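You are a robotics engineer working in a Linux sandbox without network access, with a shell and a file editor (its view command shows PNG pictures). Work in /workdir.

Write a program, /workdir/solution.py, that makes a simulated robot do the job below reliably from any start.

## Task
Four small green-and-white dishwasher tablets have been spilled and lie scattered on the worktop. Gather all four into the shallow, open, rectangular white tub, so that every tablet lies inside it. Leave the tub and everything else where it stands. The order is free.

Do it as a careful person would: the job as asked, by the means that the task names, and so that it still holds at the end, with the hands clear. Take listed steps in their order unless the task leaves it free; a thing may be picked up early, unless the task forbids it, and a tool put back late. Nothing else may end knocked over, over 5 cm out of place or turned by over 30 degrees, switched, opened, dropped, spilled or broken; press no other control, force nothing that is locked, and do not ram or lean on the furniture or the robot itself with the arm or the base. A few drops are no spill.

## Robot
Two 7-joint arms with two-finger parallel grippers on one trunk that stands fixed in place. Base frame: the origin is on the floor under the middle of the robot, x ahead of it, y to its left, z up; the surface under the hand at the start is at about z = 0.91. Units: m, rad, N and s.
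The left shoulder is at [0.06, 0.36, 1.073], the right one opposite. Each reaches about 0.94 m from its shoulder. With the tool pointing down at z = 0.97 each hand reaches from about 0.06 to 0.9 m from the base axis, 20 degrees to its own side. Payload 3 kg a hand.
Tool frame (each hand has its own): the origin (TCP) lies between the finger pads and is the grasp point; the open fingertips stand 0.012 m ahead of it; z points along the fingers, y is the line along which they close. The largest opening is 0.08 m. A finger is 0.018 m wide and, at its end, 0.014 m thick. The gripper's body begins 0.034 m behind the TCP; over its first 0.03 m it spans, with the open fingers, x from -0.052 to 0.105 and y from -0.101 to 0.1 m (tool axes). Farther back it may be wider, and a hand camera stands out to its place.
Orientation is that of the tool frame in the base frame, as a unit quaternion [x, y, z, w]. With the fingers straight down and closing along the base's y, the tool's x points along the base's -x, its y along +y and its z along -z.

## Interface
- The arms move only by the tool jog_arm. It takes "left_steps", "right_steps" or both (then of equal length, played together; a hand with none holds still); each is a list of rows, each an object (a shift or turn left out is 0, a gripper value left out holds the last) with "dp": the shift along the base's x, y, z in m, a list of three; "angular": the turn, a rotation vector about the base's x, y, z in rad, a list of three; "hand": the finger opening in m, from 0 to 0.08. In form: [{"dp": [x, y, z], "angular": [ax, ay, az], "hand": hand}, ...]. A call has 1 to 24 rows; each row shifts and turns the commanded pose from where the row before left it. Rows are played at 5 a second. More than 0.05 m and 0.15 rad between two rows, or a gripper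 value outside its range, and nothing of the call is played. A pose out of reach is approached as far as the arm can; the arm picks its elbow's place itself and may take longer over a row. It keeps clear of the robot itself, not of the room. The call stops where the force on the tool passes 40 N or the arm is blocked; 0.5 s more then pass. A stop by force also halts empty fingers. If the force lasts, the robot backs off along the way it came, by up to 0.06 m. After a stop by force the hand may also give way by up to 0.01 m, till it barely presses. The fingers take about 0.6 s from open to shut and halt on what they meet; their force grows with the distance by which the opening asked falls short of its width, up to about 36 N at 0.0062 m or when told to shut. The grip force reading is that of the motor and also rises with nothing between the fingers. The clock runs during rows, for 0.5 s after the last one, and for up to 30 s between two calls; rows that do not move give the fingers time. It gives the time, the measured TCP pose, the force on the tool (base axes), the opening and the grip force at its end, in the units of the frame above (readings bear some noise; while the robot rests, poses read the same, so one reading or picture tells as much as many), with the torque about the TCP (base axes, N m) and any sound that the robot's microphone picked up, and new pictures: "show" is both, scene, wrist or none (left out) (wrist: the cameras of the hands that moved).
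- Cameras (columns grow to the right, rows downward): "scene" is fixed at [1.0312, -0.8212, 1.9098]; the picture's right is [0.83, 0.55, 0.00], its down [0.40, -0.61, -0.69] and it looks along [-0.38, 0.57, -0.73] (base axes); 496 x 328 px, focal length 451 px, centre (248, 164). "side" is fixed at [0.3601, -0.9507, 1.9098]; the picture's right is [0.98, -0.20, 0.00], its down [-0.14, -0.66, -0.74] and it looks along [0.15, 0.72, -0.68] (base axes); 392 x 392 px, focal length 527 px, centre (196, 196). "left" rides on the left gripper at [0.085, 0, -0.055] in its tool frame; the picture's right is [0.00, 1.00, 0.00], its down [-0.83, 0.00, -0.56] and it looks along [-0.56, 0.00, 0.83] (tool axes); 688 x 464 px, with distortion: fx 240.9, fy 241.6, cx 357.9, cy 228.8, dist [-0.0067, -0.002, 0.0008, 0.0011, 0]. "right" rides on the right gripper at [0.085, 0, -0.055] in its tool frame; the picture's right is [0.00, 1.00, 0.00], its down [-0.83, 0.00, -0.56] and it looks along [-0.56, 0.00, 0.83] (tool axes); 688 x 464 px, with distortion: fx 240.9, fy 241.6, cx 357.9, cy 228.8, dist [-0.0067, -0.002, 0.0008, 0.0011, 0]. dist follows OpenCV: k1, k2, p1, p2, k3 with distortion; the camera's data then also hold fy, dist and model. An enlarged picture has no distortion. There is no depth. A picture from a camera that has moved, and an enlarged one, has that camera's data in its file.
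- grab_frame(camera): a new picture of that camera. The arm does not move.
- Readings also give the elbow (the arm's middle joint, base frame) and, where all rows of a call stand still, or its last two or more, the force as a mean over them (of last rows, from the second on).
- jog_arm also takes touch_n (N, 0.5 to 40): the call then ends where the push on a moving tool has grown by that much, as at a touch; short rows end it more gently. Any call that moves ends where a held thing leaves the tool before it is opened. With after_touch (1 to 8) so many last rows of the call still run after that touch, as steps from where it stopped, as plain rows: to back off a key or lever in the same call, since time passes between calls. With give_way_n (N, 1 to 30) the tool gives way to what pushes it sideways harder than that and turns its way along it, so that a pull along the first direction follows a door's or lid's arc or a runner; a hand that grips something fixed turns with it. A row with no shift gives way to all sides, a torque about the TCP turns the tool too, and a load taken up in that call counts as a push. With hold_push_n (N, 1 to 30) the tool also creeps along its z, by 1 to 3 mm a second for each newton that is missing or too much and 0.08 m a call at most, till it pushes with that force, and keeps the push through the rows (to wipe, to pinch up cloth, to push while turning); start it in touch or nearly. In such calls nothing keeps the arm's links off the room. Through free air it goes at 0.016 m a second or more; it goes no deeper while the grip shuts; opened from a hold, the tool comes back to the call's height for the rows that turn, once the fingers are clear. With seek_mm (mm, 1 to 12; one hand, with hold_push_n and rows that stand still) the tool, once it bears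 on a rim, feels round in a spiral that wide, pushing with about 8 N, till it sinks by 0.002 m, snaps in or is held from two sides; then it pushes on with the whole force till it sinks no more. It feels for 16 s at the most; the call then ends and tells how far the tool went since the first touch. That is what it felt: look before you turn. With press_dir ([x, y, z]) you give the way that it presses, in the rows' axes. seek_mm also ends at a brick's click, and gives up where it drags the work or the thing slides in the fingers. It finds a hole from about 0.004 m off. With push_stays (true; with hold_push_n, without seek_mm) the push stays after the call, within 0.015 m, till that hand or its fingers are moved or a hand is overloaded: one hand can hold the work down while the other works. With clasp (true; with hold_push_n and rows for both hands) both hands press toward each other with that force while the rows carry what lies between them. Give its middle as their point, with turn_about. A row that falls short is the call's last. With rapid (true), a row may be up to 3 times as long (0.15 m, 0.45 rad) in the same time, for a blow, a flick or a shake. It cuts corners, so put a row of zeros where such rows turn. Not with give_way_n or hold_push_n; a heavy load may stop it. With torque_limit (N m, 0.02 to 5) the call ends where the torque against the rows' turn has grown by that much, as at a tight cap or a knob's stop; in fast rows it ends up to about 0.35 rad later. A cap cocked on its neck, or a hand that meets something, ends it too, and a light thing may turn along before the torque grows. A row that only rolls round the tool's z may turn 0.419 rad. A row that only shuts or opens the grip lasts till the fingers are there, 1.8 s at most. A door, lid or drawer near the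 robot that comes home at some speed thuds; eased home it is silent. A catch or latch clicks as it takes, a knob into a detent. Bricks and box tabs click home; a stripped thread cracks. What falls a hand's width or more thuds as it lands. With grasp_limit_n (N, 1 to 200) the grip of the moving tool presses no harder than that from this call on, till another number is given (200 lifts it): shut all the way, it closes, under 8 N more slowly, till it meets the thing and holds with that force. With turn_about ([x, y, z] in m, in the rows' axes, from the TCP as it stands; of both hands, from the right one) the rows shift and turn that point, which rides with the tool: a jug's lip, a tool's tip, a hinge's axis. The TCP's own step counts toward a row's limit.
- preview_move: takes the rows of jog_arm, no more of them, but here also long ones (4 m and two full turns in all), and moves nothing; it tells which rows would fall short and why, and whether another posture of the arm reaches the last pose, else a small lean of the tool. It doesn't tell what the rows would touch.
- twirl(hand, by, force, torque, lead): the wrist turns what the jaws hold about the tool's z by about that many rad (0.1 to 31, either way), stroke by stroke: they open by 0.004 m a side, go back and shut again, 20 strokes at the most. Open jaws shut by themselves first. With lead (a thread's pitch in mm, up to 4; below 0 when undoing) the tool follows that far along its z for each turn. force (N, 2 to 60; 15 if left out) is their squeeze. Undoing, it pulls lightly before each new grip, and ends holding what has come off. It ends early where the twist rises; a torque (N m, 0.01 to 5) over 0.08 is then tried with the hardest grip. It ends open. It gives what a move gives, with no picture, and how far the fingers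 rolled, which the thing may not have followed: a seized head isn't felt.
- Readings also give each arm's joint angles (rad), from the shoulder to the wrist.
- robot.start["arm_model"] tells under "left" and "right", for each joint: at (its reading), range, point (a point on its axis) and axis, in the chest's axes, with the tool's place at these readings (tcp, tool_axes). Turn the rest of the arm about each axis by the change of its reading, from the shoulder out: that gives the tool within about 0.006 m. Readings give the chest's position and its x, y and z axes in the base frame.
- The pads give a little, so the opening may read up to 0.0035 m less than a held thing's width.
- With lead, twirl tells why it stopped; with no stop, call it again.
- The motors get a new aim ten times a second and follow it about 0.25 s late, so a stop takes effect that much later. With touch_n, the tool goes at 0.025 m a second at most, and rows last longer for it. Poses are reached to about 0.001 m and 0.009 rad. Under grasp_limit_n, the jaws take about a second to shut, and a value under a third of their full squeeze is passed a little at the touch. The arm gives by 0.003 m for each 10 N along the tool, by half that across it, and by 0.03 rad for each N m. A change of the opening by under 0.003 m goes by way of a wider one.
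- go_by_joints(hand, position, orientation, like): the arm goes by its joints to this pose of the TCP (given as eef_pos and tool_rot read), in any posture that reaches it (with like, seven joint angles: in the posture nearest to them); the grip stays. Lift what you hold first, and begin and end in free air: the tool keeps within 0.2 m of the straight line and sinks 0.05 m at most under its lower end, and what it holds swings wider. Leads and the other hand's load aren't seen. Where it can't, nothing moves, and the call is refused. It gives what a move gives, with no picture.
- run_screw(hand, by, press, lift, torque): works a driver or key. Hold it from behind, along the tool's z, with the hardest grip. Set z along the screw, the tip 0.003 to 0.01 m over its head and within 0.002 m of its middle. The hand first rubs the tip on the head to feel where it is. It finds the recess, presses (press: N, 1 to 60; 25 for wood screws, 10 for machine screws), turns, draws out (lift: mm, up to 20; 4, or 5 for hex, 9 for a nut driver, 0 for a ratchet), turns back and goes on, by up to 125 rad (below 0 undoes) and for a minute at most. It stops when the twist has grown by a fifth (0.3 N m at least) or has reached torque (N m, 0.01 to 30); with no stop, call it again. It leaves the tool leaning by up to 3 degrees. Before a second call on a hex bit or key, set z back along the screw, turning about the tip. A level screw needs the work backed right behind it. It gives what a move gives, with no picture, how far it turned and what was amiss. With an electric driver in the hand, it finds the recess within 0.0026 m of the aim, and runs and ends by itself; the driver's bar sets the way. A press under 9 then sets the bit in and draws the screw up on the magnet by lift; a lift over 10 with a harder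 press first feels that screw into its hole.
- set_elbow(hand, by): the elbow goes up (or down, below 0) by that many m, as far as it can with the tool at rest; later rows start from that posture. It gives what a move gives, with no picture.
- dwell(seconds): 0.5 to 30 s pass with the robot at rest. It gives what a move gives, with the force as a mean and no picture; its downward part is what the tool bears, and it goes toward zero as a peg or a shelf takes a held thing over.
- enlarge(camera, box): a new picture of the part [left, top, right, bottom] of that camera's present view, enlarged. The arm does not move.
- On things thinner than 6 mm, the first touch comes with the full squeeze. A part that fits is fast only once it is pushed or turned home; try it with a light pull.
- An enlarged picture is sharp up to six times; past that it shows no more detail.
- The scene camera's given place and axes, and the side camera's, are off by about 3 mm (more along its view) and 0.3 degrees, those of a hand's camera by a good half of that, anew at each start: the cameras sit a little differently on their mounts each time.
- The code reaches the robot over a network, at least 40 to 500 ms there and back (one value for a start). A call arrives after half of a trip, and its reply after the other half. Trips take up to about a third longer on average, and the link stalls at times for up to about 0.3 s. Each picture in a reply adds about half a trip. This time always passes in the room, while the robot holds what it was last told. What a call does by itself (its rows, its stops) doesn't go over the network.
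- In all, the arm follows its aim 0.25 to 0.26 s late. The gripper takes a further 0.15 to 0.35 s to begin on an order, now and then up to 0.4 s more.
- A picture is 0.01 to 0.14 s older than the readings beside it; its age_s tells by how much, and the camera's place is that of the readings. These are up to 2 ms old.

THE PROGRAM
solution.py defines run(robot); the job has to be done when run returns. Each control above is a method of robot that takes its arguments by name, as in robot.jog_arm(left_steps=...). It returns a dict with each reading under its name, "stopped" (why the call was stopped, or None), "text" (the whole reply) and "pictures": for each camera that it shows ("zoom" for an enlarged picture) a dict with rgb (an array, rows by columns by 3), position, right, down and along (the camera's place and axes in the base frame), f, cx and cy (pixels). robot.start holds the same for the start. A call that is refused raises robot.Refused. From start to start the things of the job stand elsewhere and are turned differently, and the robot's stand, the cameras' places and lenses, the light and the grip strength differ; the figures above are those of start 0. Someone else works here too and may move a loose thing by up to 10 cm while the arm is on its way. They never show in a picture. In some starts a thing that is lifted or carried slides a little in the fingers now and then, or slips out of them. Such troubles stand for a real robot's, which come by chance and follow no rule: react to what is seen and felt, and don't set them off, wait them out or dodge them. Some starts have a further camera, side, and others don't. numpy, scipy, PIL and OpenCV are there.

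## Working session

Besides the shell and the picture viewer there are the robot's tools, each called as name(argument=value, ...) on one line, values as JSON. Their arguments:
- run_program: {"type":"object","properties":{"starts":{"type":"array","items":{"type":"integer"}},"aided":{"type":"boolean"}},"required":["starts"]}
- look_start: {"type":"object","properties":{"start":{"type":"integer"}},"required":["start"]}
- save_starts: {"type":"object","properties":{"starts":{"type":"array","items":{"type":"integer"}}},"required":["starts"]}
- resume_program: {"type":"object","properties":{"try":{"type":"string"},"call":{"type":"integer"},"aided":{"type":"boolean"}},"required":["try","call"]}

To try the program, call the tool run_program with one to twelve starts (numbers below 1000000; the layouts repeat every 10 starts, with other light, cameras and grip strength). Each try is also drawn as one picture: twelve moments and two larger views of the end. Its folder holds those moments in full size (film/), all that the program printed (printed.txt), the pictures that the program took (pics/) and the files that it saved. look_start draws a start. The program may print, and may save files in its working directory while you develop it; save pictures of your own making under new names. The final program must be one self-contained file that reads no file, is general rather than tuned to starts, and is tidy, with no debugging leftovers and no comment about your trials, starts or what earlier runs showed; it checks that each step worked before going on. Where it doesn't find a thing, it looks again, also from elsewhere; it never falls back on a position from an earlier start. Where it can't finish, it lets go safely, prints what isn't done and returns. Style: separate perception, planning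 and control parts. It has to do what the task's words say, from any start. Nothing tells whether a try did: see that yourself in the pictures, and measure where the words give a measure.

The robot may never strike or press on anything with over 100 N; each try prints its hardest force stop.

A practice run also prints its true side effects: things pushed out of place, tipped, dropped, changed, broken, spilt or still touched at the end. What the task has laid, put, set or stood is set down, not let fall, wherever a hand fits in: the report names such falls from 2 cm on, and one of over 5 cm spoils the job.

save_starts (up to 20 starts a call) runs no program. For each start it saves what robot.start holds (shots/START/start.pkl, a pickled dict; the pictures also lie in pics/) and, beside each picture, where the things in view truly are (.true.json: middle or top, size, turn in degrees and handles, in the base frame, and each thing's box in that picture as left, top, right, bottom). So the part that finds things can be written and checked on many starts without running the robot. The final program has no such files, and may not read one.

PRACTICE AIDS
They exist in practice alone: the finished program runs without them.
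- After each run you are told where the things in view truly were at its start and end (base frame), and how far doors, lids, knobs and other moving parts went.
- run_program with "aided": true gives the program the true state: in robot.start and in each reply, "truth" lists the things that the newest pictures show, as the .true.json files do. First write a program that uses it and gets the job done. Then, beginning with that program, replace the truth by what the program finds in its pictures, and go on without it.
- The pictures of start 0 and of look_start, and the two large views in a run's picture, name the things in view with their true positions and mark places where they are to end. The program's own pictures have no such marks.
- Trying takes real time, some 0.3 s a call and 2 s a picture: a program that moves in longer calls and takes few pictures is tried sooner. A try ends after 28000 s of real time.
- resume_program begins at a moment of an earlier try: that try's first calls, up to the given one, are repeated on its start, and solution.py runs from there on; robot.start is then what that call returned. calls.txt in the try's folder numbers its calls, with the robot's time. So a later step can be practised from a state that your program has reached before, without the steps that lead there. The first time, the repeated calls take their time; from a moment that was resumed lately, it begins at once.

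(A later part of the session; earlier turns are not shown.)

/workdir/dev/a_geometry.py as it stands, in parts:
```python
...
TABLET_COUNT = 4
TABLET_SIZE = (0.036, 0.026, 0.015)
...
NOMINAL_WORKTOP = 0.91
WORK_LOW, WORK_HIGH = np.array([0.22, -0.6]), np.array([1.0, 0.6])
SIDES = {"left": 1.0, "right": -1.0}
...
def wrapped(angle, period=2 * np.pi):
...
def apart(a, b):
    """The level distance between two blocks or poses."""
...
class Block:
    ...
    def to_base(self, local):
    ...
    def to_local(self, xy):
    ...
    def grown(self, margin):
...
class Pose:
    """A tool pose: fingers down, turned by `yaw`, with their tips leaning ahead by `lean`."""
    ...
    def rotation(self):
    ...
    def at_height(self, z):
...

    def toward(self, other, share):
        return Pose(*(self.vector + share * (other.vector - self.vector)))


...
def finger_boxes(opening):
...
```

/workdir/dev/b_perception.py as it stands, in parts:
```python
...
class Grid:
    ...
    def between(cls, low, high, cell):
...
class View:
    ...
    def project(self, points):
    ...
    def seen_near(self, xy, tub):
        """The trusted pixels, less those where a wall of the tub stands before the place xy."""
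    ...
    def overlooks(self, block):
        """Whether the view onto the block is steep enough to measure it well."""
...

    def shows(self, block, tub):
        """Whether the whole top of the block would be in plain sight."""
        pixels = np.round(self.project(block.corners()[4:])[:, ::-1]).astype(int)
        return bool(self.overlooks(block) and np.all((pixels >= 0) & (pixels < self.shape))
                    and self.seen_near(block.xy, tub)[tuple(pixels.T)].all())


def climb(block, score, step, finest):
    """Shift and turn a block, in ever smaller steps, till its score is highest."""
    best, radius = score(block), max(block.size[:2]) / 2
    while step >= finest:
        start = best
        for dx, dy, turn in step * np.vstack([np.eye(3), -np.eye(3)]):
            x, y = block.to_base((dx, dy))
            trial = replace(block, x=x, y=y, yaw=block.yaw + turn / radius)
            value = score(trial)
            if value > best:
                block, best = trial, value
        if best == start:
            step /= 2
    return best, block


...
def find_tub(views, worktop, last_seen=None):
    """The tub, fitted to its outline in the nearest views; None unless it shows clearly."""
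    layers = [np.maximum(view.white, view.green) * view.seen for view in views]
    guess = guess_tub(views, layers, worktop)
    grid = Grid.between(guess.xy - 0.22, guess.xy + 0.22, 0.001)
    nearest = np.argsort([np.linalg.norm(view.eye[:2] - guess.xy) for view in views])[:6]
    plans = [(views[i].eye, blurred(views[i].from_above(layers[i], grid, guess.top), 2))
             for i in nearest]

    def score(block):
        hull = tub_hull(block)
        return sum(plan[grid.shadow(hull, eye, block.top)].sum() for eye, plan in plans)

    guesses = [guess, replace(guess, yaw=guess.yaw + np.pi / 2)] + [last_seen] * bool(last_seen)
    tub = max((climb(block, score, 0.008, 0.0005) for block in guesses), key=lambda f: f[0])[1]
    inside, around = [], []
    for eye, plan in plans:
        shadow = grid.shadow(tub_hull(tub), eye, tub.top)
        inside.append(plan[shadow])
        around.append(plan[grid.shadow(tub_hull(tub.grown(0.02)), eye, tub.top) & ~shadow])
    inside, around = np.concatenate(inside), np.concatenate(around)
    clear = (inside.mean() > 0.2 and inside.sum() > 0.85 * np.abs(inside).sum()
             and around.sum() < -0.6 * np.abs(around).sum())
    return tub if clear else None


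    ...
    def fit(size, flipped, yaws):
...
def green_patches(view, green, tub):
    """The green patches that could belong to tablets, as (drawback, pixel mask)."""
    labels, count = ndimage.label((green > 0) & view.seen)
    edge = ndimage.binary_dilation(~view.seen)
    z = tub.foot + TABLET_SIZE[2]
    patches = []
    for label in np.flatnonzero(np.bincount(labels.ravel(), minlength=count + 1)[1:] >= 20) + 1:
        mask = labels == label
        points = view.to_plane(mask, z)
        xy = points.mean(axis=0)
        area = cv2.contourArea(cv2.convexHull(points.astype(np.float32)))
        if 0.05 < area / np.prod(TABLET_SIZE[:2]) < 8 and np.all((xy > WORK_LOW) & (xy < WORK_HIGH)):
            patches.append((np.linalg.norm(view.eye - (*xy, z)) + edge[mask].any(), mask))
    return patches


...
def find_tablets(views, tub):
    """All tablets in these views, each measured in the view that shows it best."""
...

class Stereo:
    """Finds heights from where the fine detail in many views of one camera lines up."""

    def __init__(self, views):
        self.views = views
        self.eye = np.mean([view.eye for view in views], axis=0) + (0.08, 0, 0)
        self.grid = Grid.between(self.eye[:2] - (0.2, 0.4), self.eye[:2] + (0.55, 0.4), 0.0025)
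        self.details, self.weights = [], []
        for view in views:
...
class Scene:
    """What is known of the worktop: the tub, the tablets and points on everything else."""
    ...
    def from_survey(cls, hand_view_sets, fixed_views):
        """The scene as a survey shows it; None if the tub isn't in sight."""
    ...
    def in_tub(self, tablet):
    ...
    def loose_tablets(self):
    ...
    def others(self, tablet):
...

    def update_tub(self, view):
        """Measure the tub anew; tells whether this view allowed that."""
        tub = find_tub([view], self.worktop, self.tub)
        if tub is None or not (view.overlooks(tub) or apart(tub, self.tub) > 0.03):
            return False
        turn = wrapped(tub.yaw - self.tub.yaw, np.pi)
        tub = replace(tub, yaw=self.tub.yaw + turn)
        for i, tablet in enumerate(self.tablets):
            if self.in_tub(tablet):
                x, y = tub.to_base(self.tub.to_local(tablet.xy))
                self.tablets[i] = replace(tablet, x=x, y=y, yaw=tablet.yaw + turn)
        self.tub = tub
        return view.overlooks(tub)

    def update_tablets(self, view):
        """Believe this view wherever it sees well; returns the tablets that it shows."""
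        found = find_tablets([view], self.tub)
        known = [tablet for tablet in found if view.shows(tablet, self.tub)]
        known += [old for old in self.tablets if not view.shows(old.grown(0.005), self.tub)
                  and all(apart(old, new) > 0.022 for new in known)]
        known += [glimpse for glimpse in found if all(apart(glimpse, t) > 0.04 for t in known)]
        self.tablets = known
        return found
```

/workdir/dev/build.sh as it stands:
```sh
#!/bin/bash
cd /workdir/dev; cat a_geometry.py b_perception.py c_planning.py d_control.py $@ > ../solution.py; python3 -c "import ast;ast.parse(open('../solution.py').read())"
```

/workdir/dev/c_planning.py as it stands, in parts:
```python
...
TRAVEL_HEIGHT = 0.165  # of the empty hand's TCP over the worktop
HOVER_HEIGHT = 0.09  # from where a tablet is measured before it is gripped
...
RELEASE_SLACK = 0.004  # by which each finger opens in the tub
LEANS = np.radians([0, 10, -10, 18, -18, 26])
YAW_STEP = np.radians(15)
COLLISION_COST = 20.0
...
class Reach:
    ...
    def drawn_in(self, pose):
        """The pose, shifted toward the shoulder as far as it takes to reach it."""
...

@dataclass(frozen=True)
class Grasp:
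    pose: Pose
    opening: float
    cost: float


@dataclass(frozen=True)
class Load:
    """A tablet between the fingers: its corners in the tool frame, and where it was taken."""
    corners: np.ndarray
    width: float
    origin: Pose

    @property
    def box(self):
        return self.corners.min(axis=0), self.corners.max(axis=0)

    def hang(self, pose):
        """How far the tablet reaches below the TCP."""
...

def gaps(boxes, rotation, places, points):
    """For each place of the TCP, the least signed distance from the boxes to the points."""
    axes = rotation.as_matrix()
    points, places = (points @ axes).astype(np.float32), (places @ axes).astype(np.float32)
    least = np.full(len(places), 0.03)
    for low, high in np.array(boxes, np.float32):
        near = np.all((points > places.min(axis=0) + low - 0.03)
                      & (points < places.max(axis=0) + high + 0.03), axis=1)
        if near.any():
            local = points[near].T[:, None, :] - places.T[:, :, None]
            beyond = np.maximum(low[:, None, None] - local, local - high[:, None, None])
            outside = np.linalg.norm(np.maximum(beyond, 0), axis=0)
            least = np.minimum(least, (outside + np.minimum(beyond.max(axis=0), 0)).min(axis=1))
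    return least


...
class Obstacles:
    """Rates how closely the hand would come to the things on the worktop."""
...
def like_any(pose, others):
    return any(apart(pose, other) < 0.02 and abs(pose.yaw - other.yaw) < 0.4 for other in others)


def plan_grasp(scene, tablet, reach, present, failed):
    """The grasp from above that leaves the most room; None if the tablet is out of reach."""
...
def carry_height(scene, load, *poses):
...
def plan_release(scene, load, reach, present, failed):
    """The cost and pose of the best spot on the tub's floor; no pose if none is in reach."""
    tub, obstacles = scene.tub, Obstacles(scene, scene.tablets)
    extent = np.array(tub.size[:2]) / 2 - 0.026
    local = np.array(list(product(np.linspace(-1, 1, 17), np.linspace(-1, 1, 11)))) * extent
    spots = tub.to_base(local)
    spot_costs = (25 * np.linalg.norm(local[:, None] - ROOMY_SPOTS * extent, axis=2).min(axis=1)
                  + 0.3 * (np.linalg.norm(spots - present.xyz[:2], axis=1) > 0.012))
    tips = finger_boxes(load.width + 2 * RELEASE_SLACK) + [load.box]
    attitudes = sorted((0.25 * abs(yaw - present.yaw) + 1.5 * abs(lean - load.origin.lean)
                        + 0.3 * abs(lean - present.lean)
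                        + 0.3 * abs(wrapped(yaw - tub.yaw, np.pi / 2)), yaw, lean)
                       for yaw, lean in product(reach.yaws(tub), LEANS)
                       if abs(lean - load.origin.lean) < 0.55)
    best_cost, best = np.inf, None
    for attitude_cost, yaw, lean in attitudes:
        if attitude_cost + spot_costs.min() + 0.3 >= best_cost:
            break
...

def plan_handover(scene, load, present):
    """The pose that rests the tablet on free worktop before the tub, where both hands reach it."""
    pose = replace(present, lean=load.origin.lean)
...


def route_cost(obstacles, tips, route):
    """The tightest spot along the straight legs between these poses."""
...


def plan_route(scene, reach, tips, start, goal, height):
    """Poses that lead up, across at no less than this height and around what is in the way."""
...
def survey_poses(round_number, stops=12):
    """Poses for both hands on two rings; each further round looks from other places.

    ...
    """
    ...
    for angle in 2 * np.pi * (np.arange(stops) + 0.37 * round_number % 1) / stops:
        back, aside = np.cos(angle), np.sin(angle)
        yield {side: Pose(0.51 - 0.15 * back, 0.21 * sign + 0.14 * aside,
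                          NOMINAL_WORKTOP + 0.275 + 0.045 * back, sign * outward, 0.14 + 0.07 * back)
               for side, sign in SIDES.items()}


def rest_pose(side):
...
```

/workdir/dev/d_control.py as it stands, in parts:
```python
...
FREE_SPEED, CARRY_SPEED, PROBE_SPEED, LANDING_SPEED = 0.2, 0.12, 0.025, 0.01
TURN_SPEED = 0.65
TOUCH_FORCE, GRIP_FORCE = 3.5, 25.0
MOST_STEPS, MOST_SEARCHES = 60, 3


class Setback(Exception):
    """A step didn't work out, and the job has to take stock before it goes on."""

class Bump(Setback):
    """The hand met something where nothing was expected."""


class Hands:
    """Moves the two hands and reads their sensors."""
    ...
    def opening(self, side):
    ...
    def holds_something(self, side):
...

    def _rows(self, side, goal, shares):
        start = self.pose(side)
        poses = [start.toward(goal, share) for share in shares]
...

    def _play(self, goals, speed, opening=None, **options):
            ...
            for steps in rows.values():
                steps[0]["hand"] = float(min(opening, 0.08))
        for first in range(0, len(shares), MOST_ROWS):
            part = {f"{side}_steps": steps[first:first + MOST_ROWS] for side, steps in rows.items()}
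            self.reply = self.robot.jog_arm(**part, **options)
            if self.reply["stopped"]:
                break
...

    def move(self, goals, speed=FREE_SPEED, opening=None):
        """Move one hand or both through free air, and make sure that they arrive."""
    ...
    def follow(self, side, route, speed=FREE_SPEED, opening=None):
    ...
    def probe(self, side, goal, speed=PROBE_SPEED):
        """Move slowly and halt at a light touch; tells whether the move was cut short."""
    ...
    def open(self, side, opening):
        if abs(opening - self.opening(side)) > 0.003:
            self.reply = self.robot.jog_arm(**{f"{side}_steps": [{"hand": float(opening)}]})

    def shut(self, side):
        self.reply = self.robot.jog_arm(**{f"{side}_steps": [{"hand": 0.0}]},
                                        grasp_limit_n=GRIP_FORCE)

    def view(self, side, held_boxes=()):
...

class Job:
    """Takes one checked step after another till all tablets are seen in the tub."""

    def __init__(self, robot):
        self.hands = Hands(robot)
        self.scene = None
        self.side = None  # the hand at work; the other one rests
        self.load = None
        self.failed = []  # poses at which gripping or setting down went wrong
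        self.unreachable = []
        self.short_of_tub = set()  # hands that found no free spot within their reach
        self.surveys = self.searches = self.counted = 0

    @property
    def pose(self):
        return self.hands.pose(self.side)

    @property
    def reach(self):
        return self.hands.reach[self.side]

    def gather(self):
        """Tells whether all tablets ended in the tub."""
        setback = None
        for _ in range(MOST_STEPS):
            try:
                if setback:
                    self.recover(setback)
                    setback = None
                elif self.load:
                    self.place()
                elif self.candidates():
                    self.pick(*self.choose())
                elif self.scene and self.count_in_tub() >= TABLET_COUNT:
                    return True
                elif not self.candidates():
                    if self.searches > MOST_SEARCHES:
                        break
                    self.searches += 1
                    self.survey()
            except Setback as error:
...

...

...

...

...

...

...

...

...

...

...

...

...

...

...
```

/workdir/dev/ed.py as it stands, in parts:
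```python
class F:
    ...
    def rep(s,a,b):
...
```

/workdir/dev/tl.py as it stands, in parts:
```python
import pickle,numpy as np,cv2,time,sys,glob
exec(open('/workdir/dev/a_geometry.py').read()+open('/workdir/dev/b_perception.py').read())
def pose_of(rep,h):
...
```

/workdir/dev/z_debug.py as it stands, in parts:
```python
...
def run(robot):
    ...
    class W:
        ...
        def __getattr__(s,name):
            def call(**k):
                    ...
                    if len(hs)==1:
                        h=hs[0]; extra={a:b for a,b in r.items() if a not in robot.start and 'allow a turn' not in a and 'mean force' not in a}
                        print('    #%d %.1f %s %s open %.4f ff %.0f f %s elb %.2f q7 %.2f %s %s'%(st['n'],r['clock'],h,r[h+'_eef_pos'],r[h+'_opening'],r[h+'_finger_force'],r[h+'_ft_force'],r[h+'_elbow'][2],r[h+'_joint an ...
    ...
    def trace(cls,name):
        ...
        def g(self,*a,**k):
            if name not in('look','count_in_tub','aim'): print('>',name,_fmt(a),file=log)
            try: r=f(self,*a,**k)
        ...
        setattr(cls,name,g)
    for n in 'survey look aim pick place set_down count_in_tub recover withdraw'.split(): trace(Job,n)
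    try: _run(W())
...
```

View /tmp/a.png

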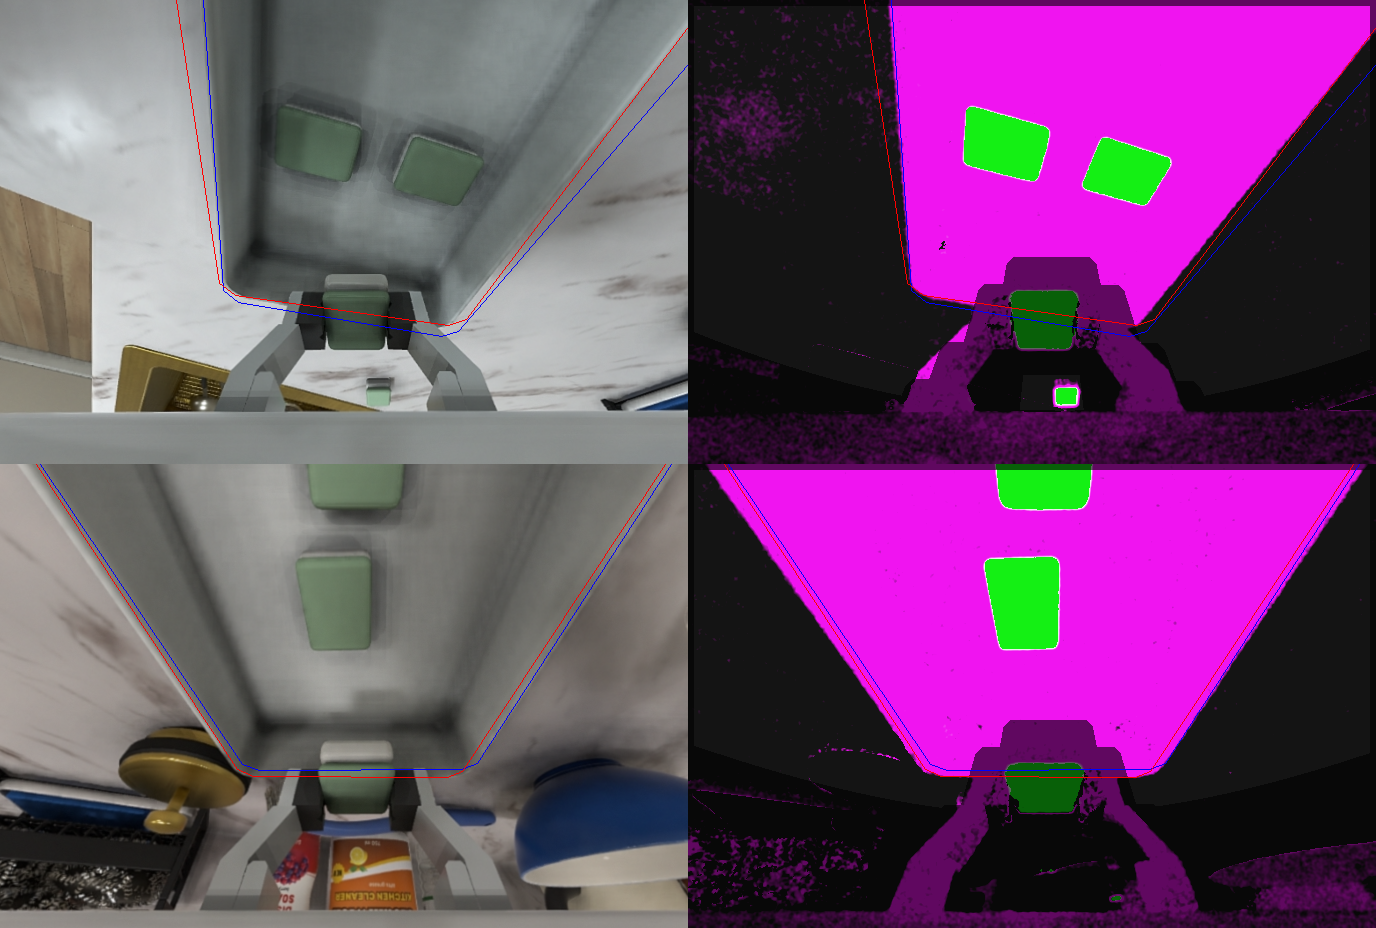

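```bash
cd /workdir && cat > /tmp/e.py <<'EOF'
exec(open('/workdir/dev/ed.py').read())
f=F('/workdir/dev/a_geometry.py')
f.rep('''    def toward(self, other, share):
''','''    def in_line_with(self, other, distance):
        """Whether the two poses differ in little else than their height."""
        return apart(self, other) < distance and abs(self.yaw - other.yaw) < 0.3

    def toward(self, other, share):
''')

f=F('/workdir/dev/b_perception.py')
f.rep('''    guesses = [guess, replace(guess, yaw=guess.yaw + np.pi / 2)] + [last_seen] * bool(last_seen)
    tub = max((climb(block, score, 0.008, 0.0005) for block in guesses), key=lambda f: f[0])[1]
''','''    fits = [climb(replace(guess, yaw=guess.yaw + turn), score, 0.008, 0.0005)
            for turn in (0, np.pi / 2)]
    if last_seen:  # is preferred where too little shows to tell the fits apart
        value, tub = climb(last_seen, score, 0.008, 0.0005)
        fits.append((1.02 * value, tub))
    tub = max(fits, key=lambda fit: fit[0])[1]
''')
f.rep('''        area = cv2.contourArea(cv2.convexHull(points.astype(np.float32)))
        if 0.05 < area / np.prod(TABLET_SIZE[:2]) < 8 and np.all((xy > WORK_LOW) & (xy < WORK_HIGH)):
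''','''        area = cv2.contourArea(cv2.convexHull(points.astype(np.float32))) / np.prod(TABLET_SIZE[:2])
        if 0.05 < area < 8 and np.all((xy > WORK_LOW) & (xy < WORK_HIGH)):
''')
f.between('''    def update_tub(self, view):''','''    def update_tablets(''','''    def update_tub(self, view):
        """Follow the tub if it has moved by more than this view's error; tells if it shows well."""
        tub = find_tub([view], self.worktop, self.tub)
        if tub is None:
            return False
        turn = wrapped(tub.yaw - self.tub.yaw, np.pi)
        close_up = view.eye[2] - tub.top < 0.12
        error = 0.03 if not view.overlooks(tub) else 0.011 if close_up else 0.0
        if max(apart(tub, self.tub), 0.1 * abs(turn)) > error:
            self._move_tub(replace(tub, yaw=self.tub.yaw + turn))
        return view.overlooks(tub)

    def _move_tub(self, tub):
        for i, tablet in enumerate(self.tablets):
            if self.in_tub(tablet):
                x, y = tub.to_base(self.tub.to_local(tablet.xy))
                self.tablets[i] = replace(tablet, x=x, y=y, yaw=tablet.yaw + tub.yaw - self.tub.yaw)
        self.tub = tub

''')

f=F('/workdir/dev/c_planning.py')
f.rep("[0, 10, -10, 18, -18, 26]","[0, 10, -10, 18, -18, 26, -35]")
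f.between('''@dataclass(frozen=True)
class Load:''','''def gaps(''','''@dataclass(frozen=True)
class Load:
    """A tablet between the fingers: its corners in the tool frame, and the lean that levels it."""
    corners: np.ndarray
    width: float
    lean: float

    def box(self, margin=0.0):
        return self.corners.min(axis=0) - margin, self.corners.max(axis=0) + margin

    def hang(self, pose):
        """How far the tablet reaches below the TCP."""
        return -pose.rotation.apply(self.corners)[:, 2].min()

    def slid_down(self, distance):
        return replace(self, corners=self.corners + (0, 0, distance))


''')
f.rep("any(apart(pose, other) < 0.02 and abs(pose.yaw - other.yaw) < 0.4 for other in others)","any(pose.in_line_with(other, 0.02) for other in others)")
f.s=f.s.replace("load.origin.lean","load.lean").replace("[load.box]","[load.box()]")
f.between('def plan_handover(','def route_cost(','''def plan_aside(scene, load, present, failed):
    """The pose that rests the tablet on free worktop before the tub, where both hands reach it."""
    pose = replace(present, lean=load.lean)
    offsets = np.array(list(product(np.linspace(-0.24, -0.18, 4), np.linspace(-0.1, 0.1, 11))))
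    places = np.column_stack([offsets + (scene.tub.x, 0),
                              np.full(len(offsets), scene.worktop + load.hang(pose))])
    poses = [Pose(*place, pose.yaw, pose.lean) for place in places]
    tips = finger_boxes(0.06) + [load.box()]
    costs = (Obstacles(scene, scene.tablets).cost(tips, pose.rotation, places)
             + np.abs(offsets).sum(axis=1) + [3 * like_any(p, failed) for p in poses])
    return poses[costs.argmin()]


''')
f.rep('''        back, aside = np.cos(angle), np.sin(angle)
        yield {side: Pose(0.51 - 0.15 * back, 0.21 * sign + 0.14 * aside,
                          NOMINAL_WORKTOP + 0.275 + 0.045 * back, sign * outward, 0.14 + 0.07 * back)
               for side, sign in SIDES.items()}
''','''        near, aside = np.cos(angle), np.sin(angle)
        x, z, lean = 0.51 - 0.15 * near, NOMINAL_WORKTOP + 0.275 + 0.045 * near, 0.14 + 0.07 * near
        yield {side: Pose(x, 0.21 * sign + 0.14 * aside, z, sign * outward, lean)
               for side, sign in SIDES.items()}
''')

f=F('/workdir/dev/d_control.py')
f.rep("MOST_STEPS, MOST_SEARCHES = 60, 3","MOST_STEPS, MOST_SURVEYS, MOST_TRIES = 60, 5, 4")
f.rep('''class Bump(Setback):
    """The hand met something where nothing was expected."""
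''','''class Surprise(Setback):
    """The worktop is not as it was surveyed."""
''')
f.rep('''    def _rows(self, side, goal, shares):
''','''    def _jog(self, **arguments):
        try:
            self.reply = self.robot.jog_arm(**arguments)
        except self.robot.Refused as error:
            raise Setback(f"a move was refused ({error})") from error

    def _rows(self, side, goal, shares):
''')
f.rep('''            self.reply = self.robot.jog_arm(**part, **options)
''','''            self._jog(**part, **options)
''')
f.rep('''            self.reply = self.robot.jog_arm(**{f"{side}_steps": [{"hand": float(opening)}]})
''','''            self._jog(**{f"{side}_steps": [{"hand": float(min(opening, WIDEST_OPENING))}]})
''')
f.rep('''        self.reply = self.robot.jog_arm(**{f"{side}_steps": [{"hand": 0.0}]},
                                        grasp_limit_n=GRIP_FORCE)
''','''        self._jog(**{f"{side}_steps": [{"hand": 0.0}]}, grasp_limit_n=GRIP_FORCE)
''')
f.rep("float(min(opening, 0.08))","float(min(opening, WIDEST_OPENING))")
f.rep("TOUCH_FORCE, GRIP_FORCE = 3.5, 25.0\n","TOUCH_FORCE, GRIP_FORCE = 3.5, 25.0\nWIDEST_OPENING = 0.08\n")
f.between('class Job:',None,'''class Job:
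    """Takes one checked step after another till all tablets are seen in the tub."""

    def __init__(self, robot):
        self.hands = Hands(robot)
        self.scene = None
        self.side = None  # the hand at work; the other one rests
        self.load = None
        self.counted = 0  # tablets that the latest look showed in the tub
        self.surveys = 0
        self.failed = []  # poses at which gripping or setting down went wrong
        self.unreachable = []
        self.short_of_tub = set()  # hands that found no free spot within their reach

    @property
    def pose(self):
        return self.hands.pose(self.side)

    @property
    def reach(self):
        return self.hands.reach[self.side]

    def gather(self):
        """Tells whether all tablets ended in the tub."""
        setback = None
        for _ in range(MOST_STEPS):
            try:
                if setback:
                    self.recover(setback)
                elif self.load:
                    self.place()
                elif self.candidates() and self.short_of_tub != set(SIDES):
                    self.pick(*self.choose())
                elif self.counted >= TABLET_COUNT:
                    return True
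                elif self.surveys < MOST_SURVEYS:
                    self.survey()
                else:
                    break
                setback = None
            except Setback as error:
                print(f"Trying again: {error}.")
                setback = error
        return False

    # ----- Looking -----

    def survey(self):
        """Look at the whole worktop from many places and build the scene anew."""
        self.employ(None)
        self.surveys += 1
        views = {side: [] for side in SIDES}
        for stop, goals in enumerate(survey_poses(self.surveys - 1)):
            self.hands.move(goals, opening=None if stop else WIDEST_OPENING)
            for side in SIDES:
                views[side].append(self.hands.view(side))
        self.rest_both()
        self.hands.worktop_tint = {side: np.median([v.worktop_tint for v in views[side]], axis=0)
                                   for side in SIDES}
        fixed_views = self.hands.fixed_views() if self.surveys > 1 else []
        scene = Scene.from_survey(list(views.values()), fixed_views)
        if scene:
            self.scene = scene
            self.counted = sum(map(scene.in_tub, scene.tablets))

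    def look(self):
        """Update the scene from the working hand: (whether the tub shows well, tablets seen)."""
        view = self.hands.view(self.side, [self.load.box(0.005)] if self.load else [])
        tub_shows = self.scene.update_tub(view)
        tablets = self.scene.update_tablets(view)
        self.counted = sum(map(self.scene.in_tub, tablets))
        return tub_shows, tablets

    def find_tablet_again(self, tablet):
        loose = [seen for seen in self.look()[1] if not self.scene.in_tub(seen)]
        nearest = min(loose, key=lambda seen: apart(seen, tablet), default=None)
        if nearest is None or apart(nearest, tablet) > 0.04:
            self.scene.tablets = self.scene.others(tablet)
            raise Setback("a tablet is no longer where it was seen")
        return nearest

    def find_tub_again(self):
        if self.look()[0]:
            return
        self.rise()
        if not self.look()[0]:
            self.put_aside()
            raise Surprise("the tub is no longer where it was seen")

    # ----- Moving about -----

    def rest_both(self):
        self.hands.move({side: rest_pose(side) for side in SIDES})

    def employ(self, side):
        """Make this the hand at work, and send the other one to rest."""
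        if self.side not in (None, side):
            self.rise()
            self.travel(rest_pose(self.side))
        self.side = side

    def rise(self):
        """Lift the hand straight up, clear of its surroundings and to where it sees well."""
        high = self.pose.at_height(max(self.pose.z, self.scene.worktop + TRAVEL_HEIGHT))
        route = [self.reach.drawn_in(high)]
        if apart(route[0], high) > 0.002:
            route.insert(0, high.at_height(max(self.pose.z, self.scene.tub.top + 0.03)))
        self.hands.follow(self.side, route, CARRY_SPEED)

    def travel(self, goal, opening=None):
        """Take the empty hand to the goal, over the top of what stands in between."""
        close = self.pose.in_line_with(goal, 0.03)
        height = goal.z if close else self.scene.worktop + TRAVEL_HEIGHT
        route = plan_route(self.scene, self.reach, finger_boxes(0.06), self.pose, goal, height)
        self.hands.follow(self.side, route, FREE_SPEED, opening)

    def carry(self, goal):
        """Carry the tablet, just higher than the tub's rim, to over the goal."""
        height = carry_height(self.scene, self.load, self.pose, goal)
        tips = finger_boxes(self.load.width) + [self.load.box()]
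        route = plan_route(self.scene, self.reach, tips, self.pose, goal.at_height(height), height)
        for waypoint in route:
            self.hands.follow(self.side, [waypoint], CARRY_SPEED)
            self.check_load()

    def check_load(self):
        if not self.hands.holds_something(self.side):
            raise Setback("the tablet slipped out of the fingers")

    # ----- Picking up -----

    def candidates(self):
        return [tablet for tablet in (self.scene.loose_tablets() if self.scene else [])
                if all(apart(tablet, other) > 0.015 for other in self.unreachable)]

    def choose(self):
        """The tablet that is easiest to take, and the hand for it."""
        options = []
        for tablet, side in product(self.candidates(), SIDES):
            reach = self.hands.reach[side]
            grasp = plan_grasp(self.scene, tablet, reach, self.hands.pose(side), self.failed)
            stretch = sum(np.sum((place.xy - reach.shoulder[:2]) ** 2)
                          for place in (tablet, self.scene.tub))
            cost = ((grasp.cost if grasp else np.inf) + 4 * stretch - 0.5 * (side == self.side)
                    + 10 * (side in self.short_of_tub) + 20 * (tablet.y * SIDES[side] < -0.15))
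            options.append((cost, tablet, side))
        return min(options, key=lambda option: option[0])[1:]

    def hover_over(self, tablet):
        grasp = plan_grasp(self.scene, tablet, self.reach, self.pose, self.failed)
        if grasp is None:
            raise Setback(f"a tablet lies beyond the {self.side} hand's reach")
        self.travel(grasp.pose.at_height(self.scene.worktop + HOVER_HEIGHT), grasp.opening)
        return grasp

    def pick(self, tablet, side):
        """Line the hand up with the tablet, following it if it has moved, and grip it."""
        if plan_grasp(self.scene, tablet, self.hands.reach[side], rest_pose(side), []) is None:
            self.unreachable.append(tablet)
            return
        self.employ(side)
        grasp = self.hover_over(tablet)
        for _ in range(MOST_TRIES):
            viewpoint = self.pose
            tablet = self.find_tablet_again(tablet)
            grasp = self.hover_over(tablet)
            if viewpoint.in_line_with(grasp.pose, 0.012):
                break
        self.grip(tablet, grasp.pose)

    def grip(self, tablet, goal):
        if self.hands.probe(self.side, goal) and self.pose.z > goal.z + 0.004:
            self.failed.append(goal)
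            raise Surprise("the hand touched something on its way down to a tablet")
        view = self.hands.view(self.side)
        if view.shows_place(tablet, self.scene.tub) and not like_any(goal, self.failed):
            if all(apart(seen, tablet) > 0.012 for seen in find_tablets([view], self.scene.tub)):
                self.failed.append(goal)
                raise Setback("no tablet shows between the open fingers")
        self.hands.shut(self.side)
        if not self.hands.holds_something(self.side):
            self.failed.append(goal)
            raise Setback("the fingers shut on nothing")
        corners = goal.rotation.inv().apply(tablet.corners() - self.pose.xyz)
        self.load = Load(corners, self.hands.opening(self.side), goal.lean)
        self.scene.tablets = self.scene.others(tablet)

    # ----- Setting down -----

    def carry_to_free_spot(self):
        """Gives the pose for setting down; with no spot in reach, the other hand takes over."""
        cost, goal = plan_release(self.scene, self.load, self.reach, self.pose, self.failed)
        if goal is None or (cost > COLLISION_COST and self.short_of_tub <= {self.side}):
            self.short_of_tub.add(self.side)
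            self.put_aside()
            raise Setback(f"the {self.side} hand reaches no free spot in the tub")
        self.carry(goal)
        return goal

    def place(self):
        """Bring the tablet over a free spot of the tub as it stands now, and set it down."""
        goal = self.carry_to_free_spot()
        for _ in range(MOST_TRIES):
            viewpoint = self.pose
            self.find_tub_again()
            goal = self.carry_to_free_spot()
            if viewpoint.in_line_with(goal, 0.015):
                break
        self.set_down(goal)
        self.rise()
        self.look()

    def put_aside(self):
        goal = plan_aside(self.scene, self.load, self.pose, self.failed)
        self.carry(goal)
        self.set_down(goal)

    def set_down(self, goal):
        """Lower the tablet till it touches the surface at the goal, then let go."""
        touched = (self.hands.probe(self.side, goal.at_height(goal.z + 0.01))
                   or self.hands.probe(self.side, goal.at_height(goal.z - 0.02), LANDING_SPEED))
        self.check_load()
        short = self.pose.z - goal.z
        if not touched or short > 0.011:
            self.failed.append(goal)
            if touched and short < 0.02:
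                self.load = self.load.slid_down(0.008)
            raise Setback("the tablet didn't come to rest at the expected height")
        self.hands.open(self.side, self.hands.opening(self.side) + 2 * RELEASE_SLACK)
        self.load = None

    # ----- Getting out of trouble -----

    def recover(self, setback):
        """Get the hand clear and see how things lie now."""
        if self.side is None:
            self.rest_both()
        elif self.load and self.hands.holds_something(self.side):
            self.carry(self.pose)
            self.look()
        else:
            self.load = None
            self.rise()
            self.hands.open(self.side, 0.06)
            self.look()
            if isinstance(setback, Surprise) and self.surveys < MOST_SURVEYS - 2:
                self.survey()

    def withdraw(self):
        """Set down what is still held and bring the hands to rest; tells whether that worked."""
        for _ in range(MOST_TRIES):
            try:
                if self.load and self.hands.holds_something(self.side):
                    self.put_aside()
                self.employ(None)
                return True
            except Setback as error:
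                print(f"Trying again: {error}.")
        return False


def run(robot):
    job = Job(robot)
    gathered = job.gather()
    if not job.withdraw():
        print("Not done: the hands could not be emptied and brought to rest.")
    if gathered:
        print(f"All {TABLET_COUNT} tablets lie in the tub.")
    elif job.scene is None:
        print("Not done: the tub was not found, so no tablet was moved.")
    else:
        print(f"Not done: only {job.counted} of {TABLET_COUNT} tablets were last seen in the tub.")
''')

f=F('/workdir/dev/b_perception.py')
f.between('''    def shows(self, block, tub):''','''

def climb(''','''    def has_in_sight(self, block, tub):
        """Whether nothing would hide the top of the block."""
        pixels = np.round(self.project(block.corners()[4:])[:, ::-1]).astype(int)
        return bool(np.all((pixels >= 0) & (pixels < self.shape))
                    and self.seen_near(block.xy, tub)[tuple(pixels.T)].all())

    def shows(self, block, tub):
        return self.overlooks(block) and self.has_in_sight(block, tub)
''')
f=F('/workdir/dev/d_control.py')
f.rep("view.shows_place(tablet, self.scene.tub) and not like_any(goal, self.failed):\n            if all(apart(seen, tablet) > 0.012 for seen in find_tablets([view], self.scene.tub)):\n                self.failed.append(goal)\n                raise Setback(\"no tablet shows between the open fingers\")",
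"not like_any(goal, self.failed) and is_gone(tablet, view, self.scene.tub):\n            self.failed.append(goal)\n            raise Setback(\"no tablet shows between the open fingers\")")
f=F('/workdir/dev/b_perception.py')
f.rep('''class Stereo:''','''def is_gone(tablet, view, tub):
    """Whether the view has the middle of the tablet's place in sight, and no tablet lies there."""
    return (view.has_in_sight(tablet.grown(-0.007), tub)
            and all(apart(seen, tablet) > 0.012 for seen in find_tablets([view], tub)))


class Stereo:''')

f=F('/workdir/dev/z_debug.py')
f.s=f.s.replace("('look','count_in_tub','aim')","('look',)").replace("'survey look aim pick place set_down count_in_tub recover withdraw'","'survey look grip pick place put_aside set_down recover withdraw'")
f.rep("and 'mean force' not in a}","and 'mean force' not in a and 'stopped in' not in a}")
EOF
python3 /tmp/e.py && dev/build.sh z_debug.py && awk 'length>100{print FILENAME": "FNR}' dev/[a-d]_*.py; python3 -m pyflakes solution.py 2>&1 | head
```

```text
python3.13: No module named pyflakes
```

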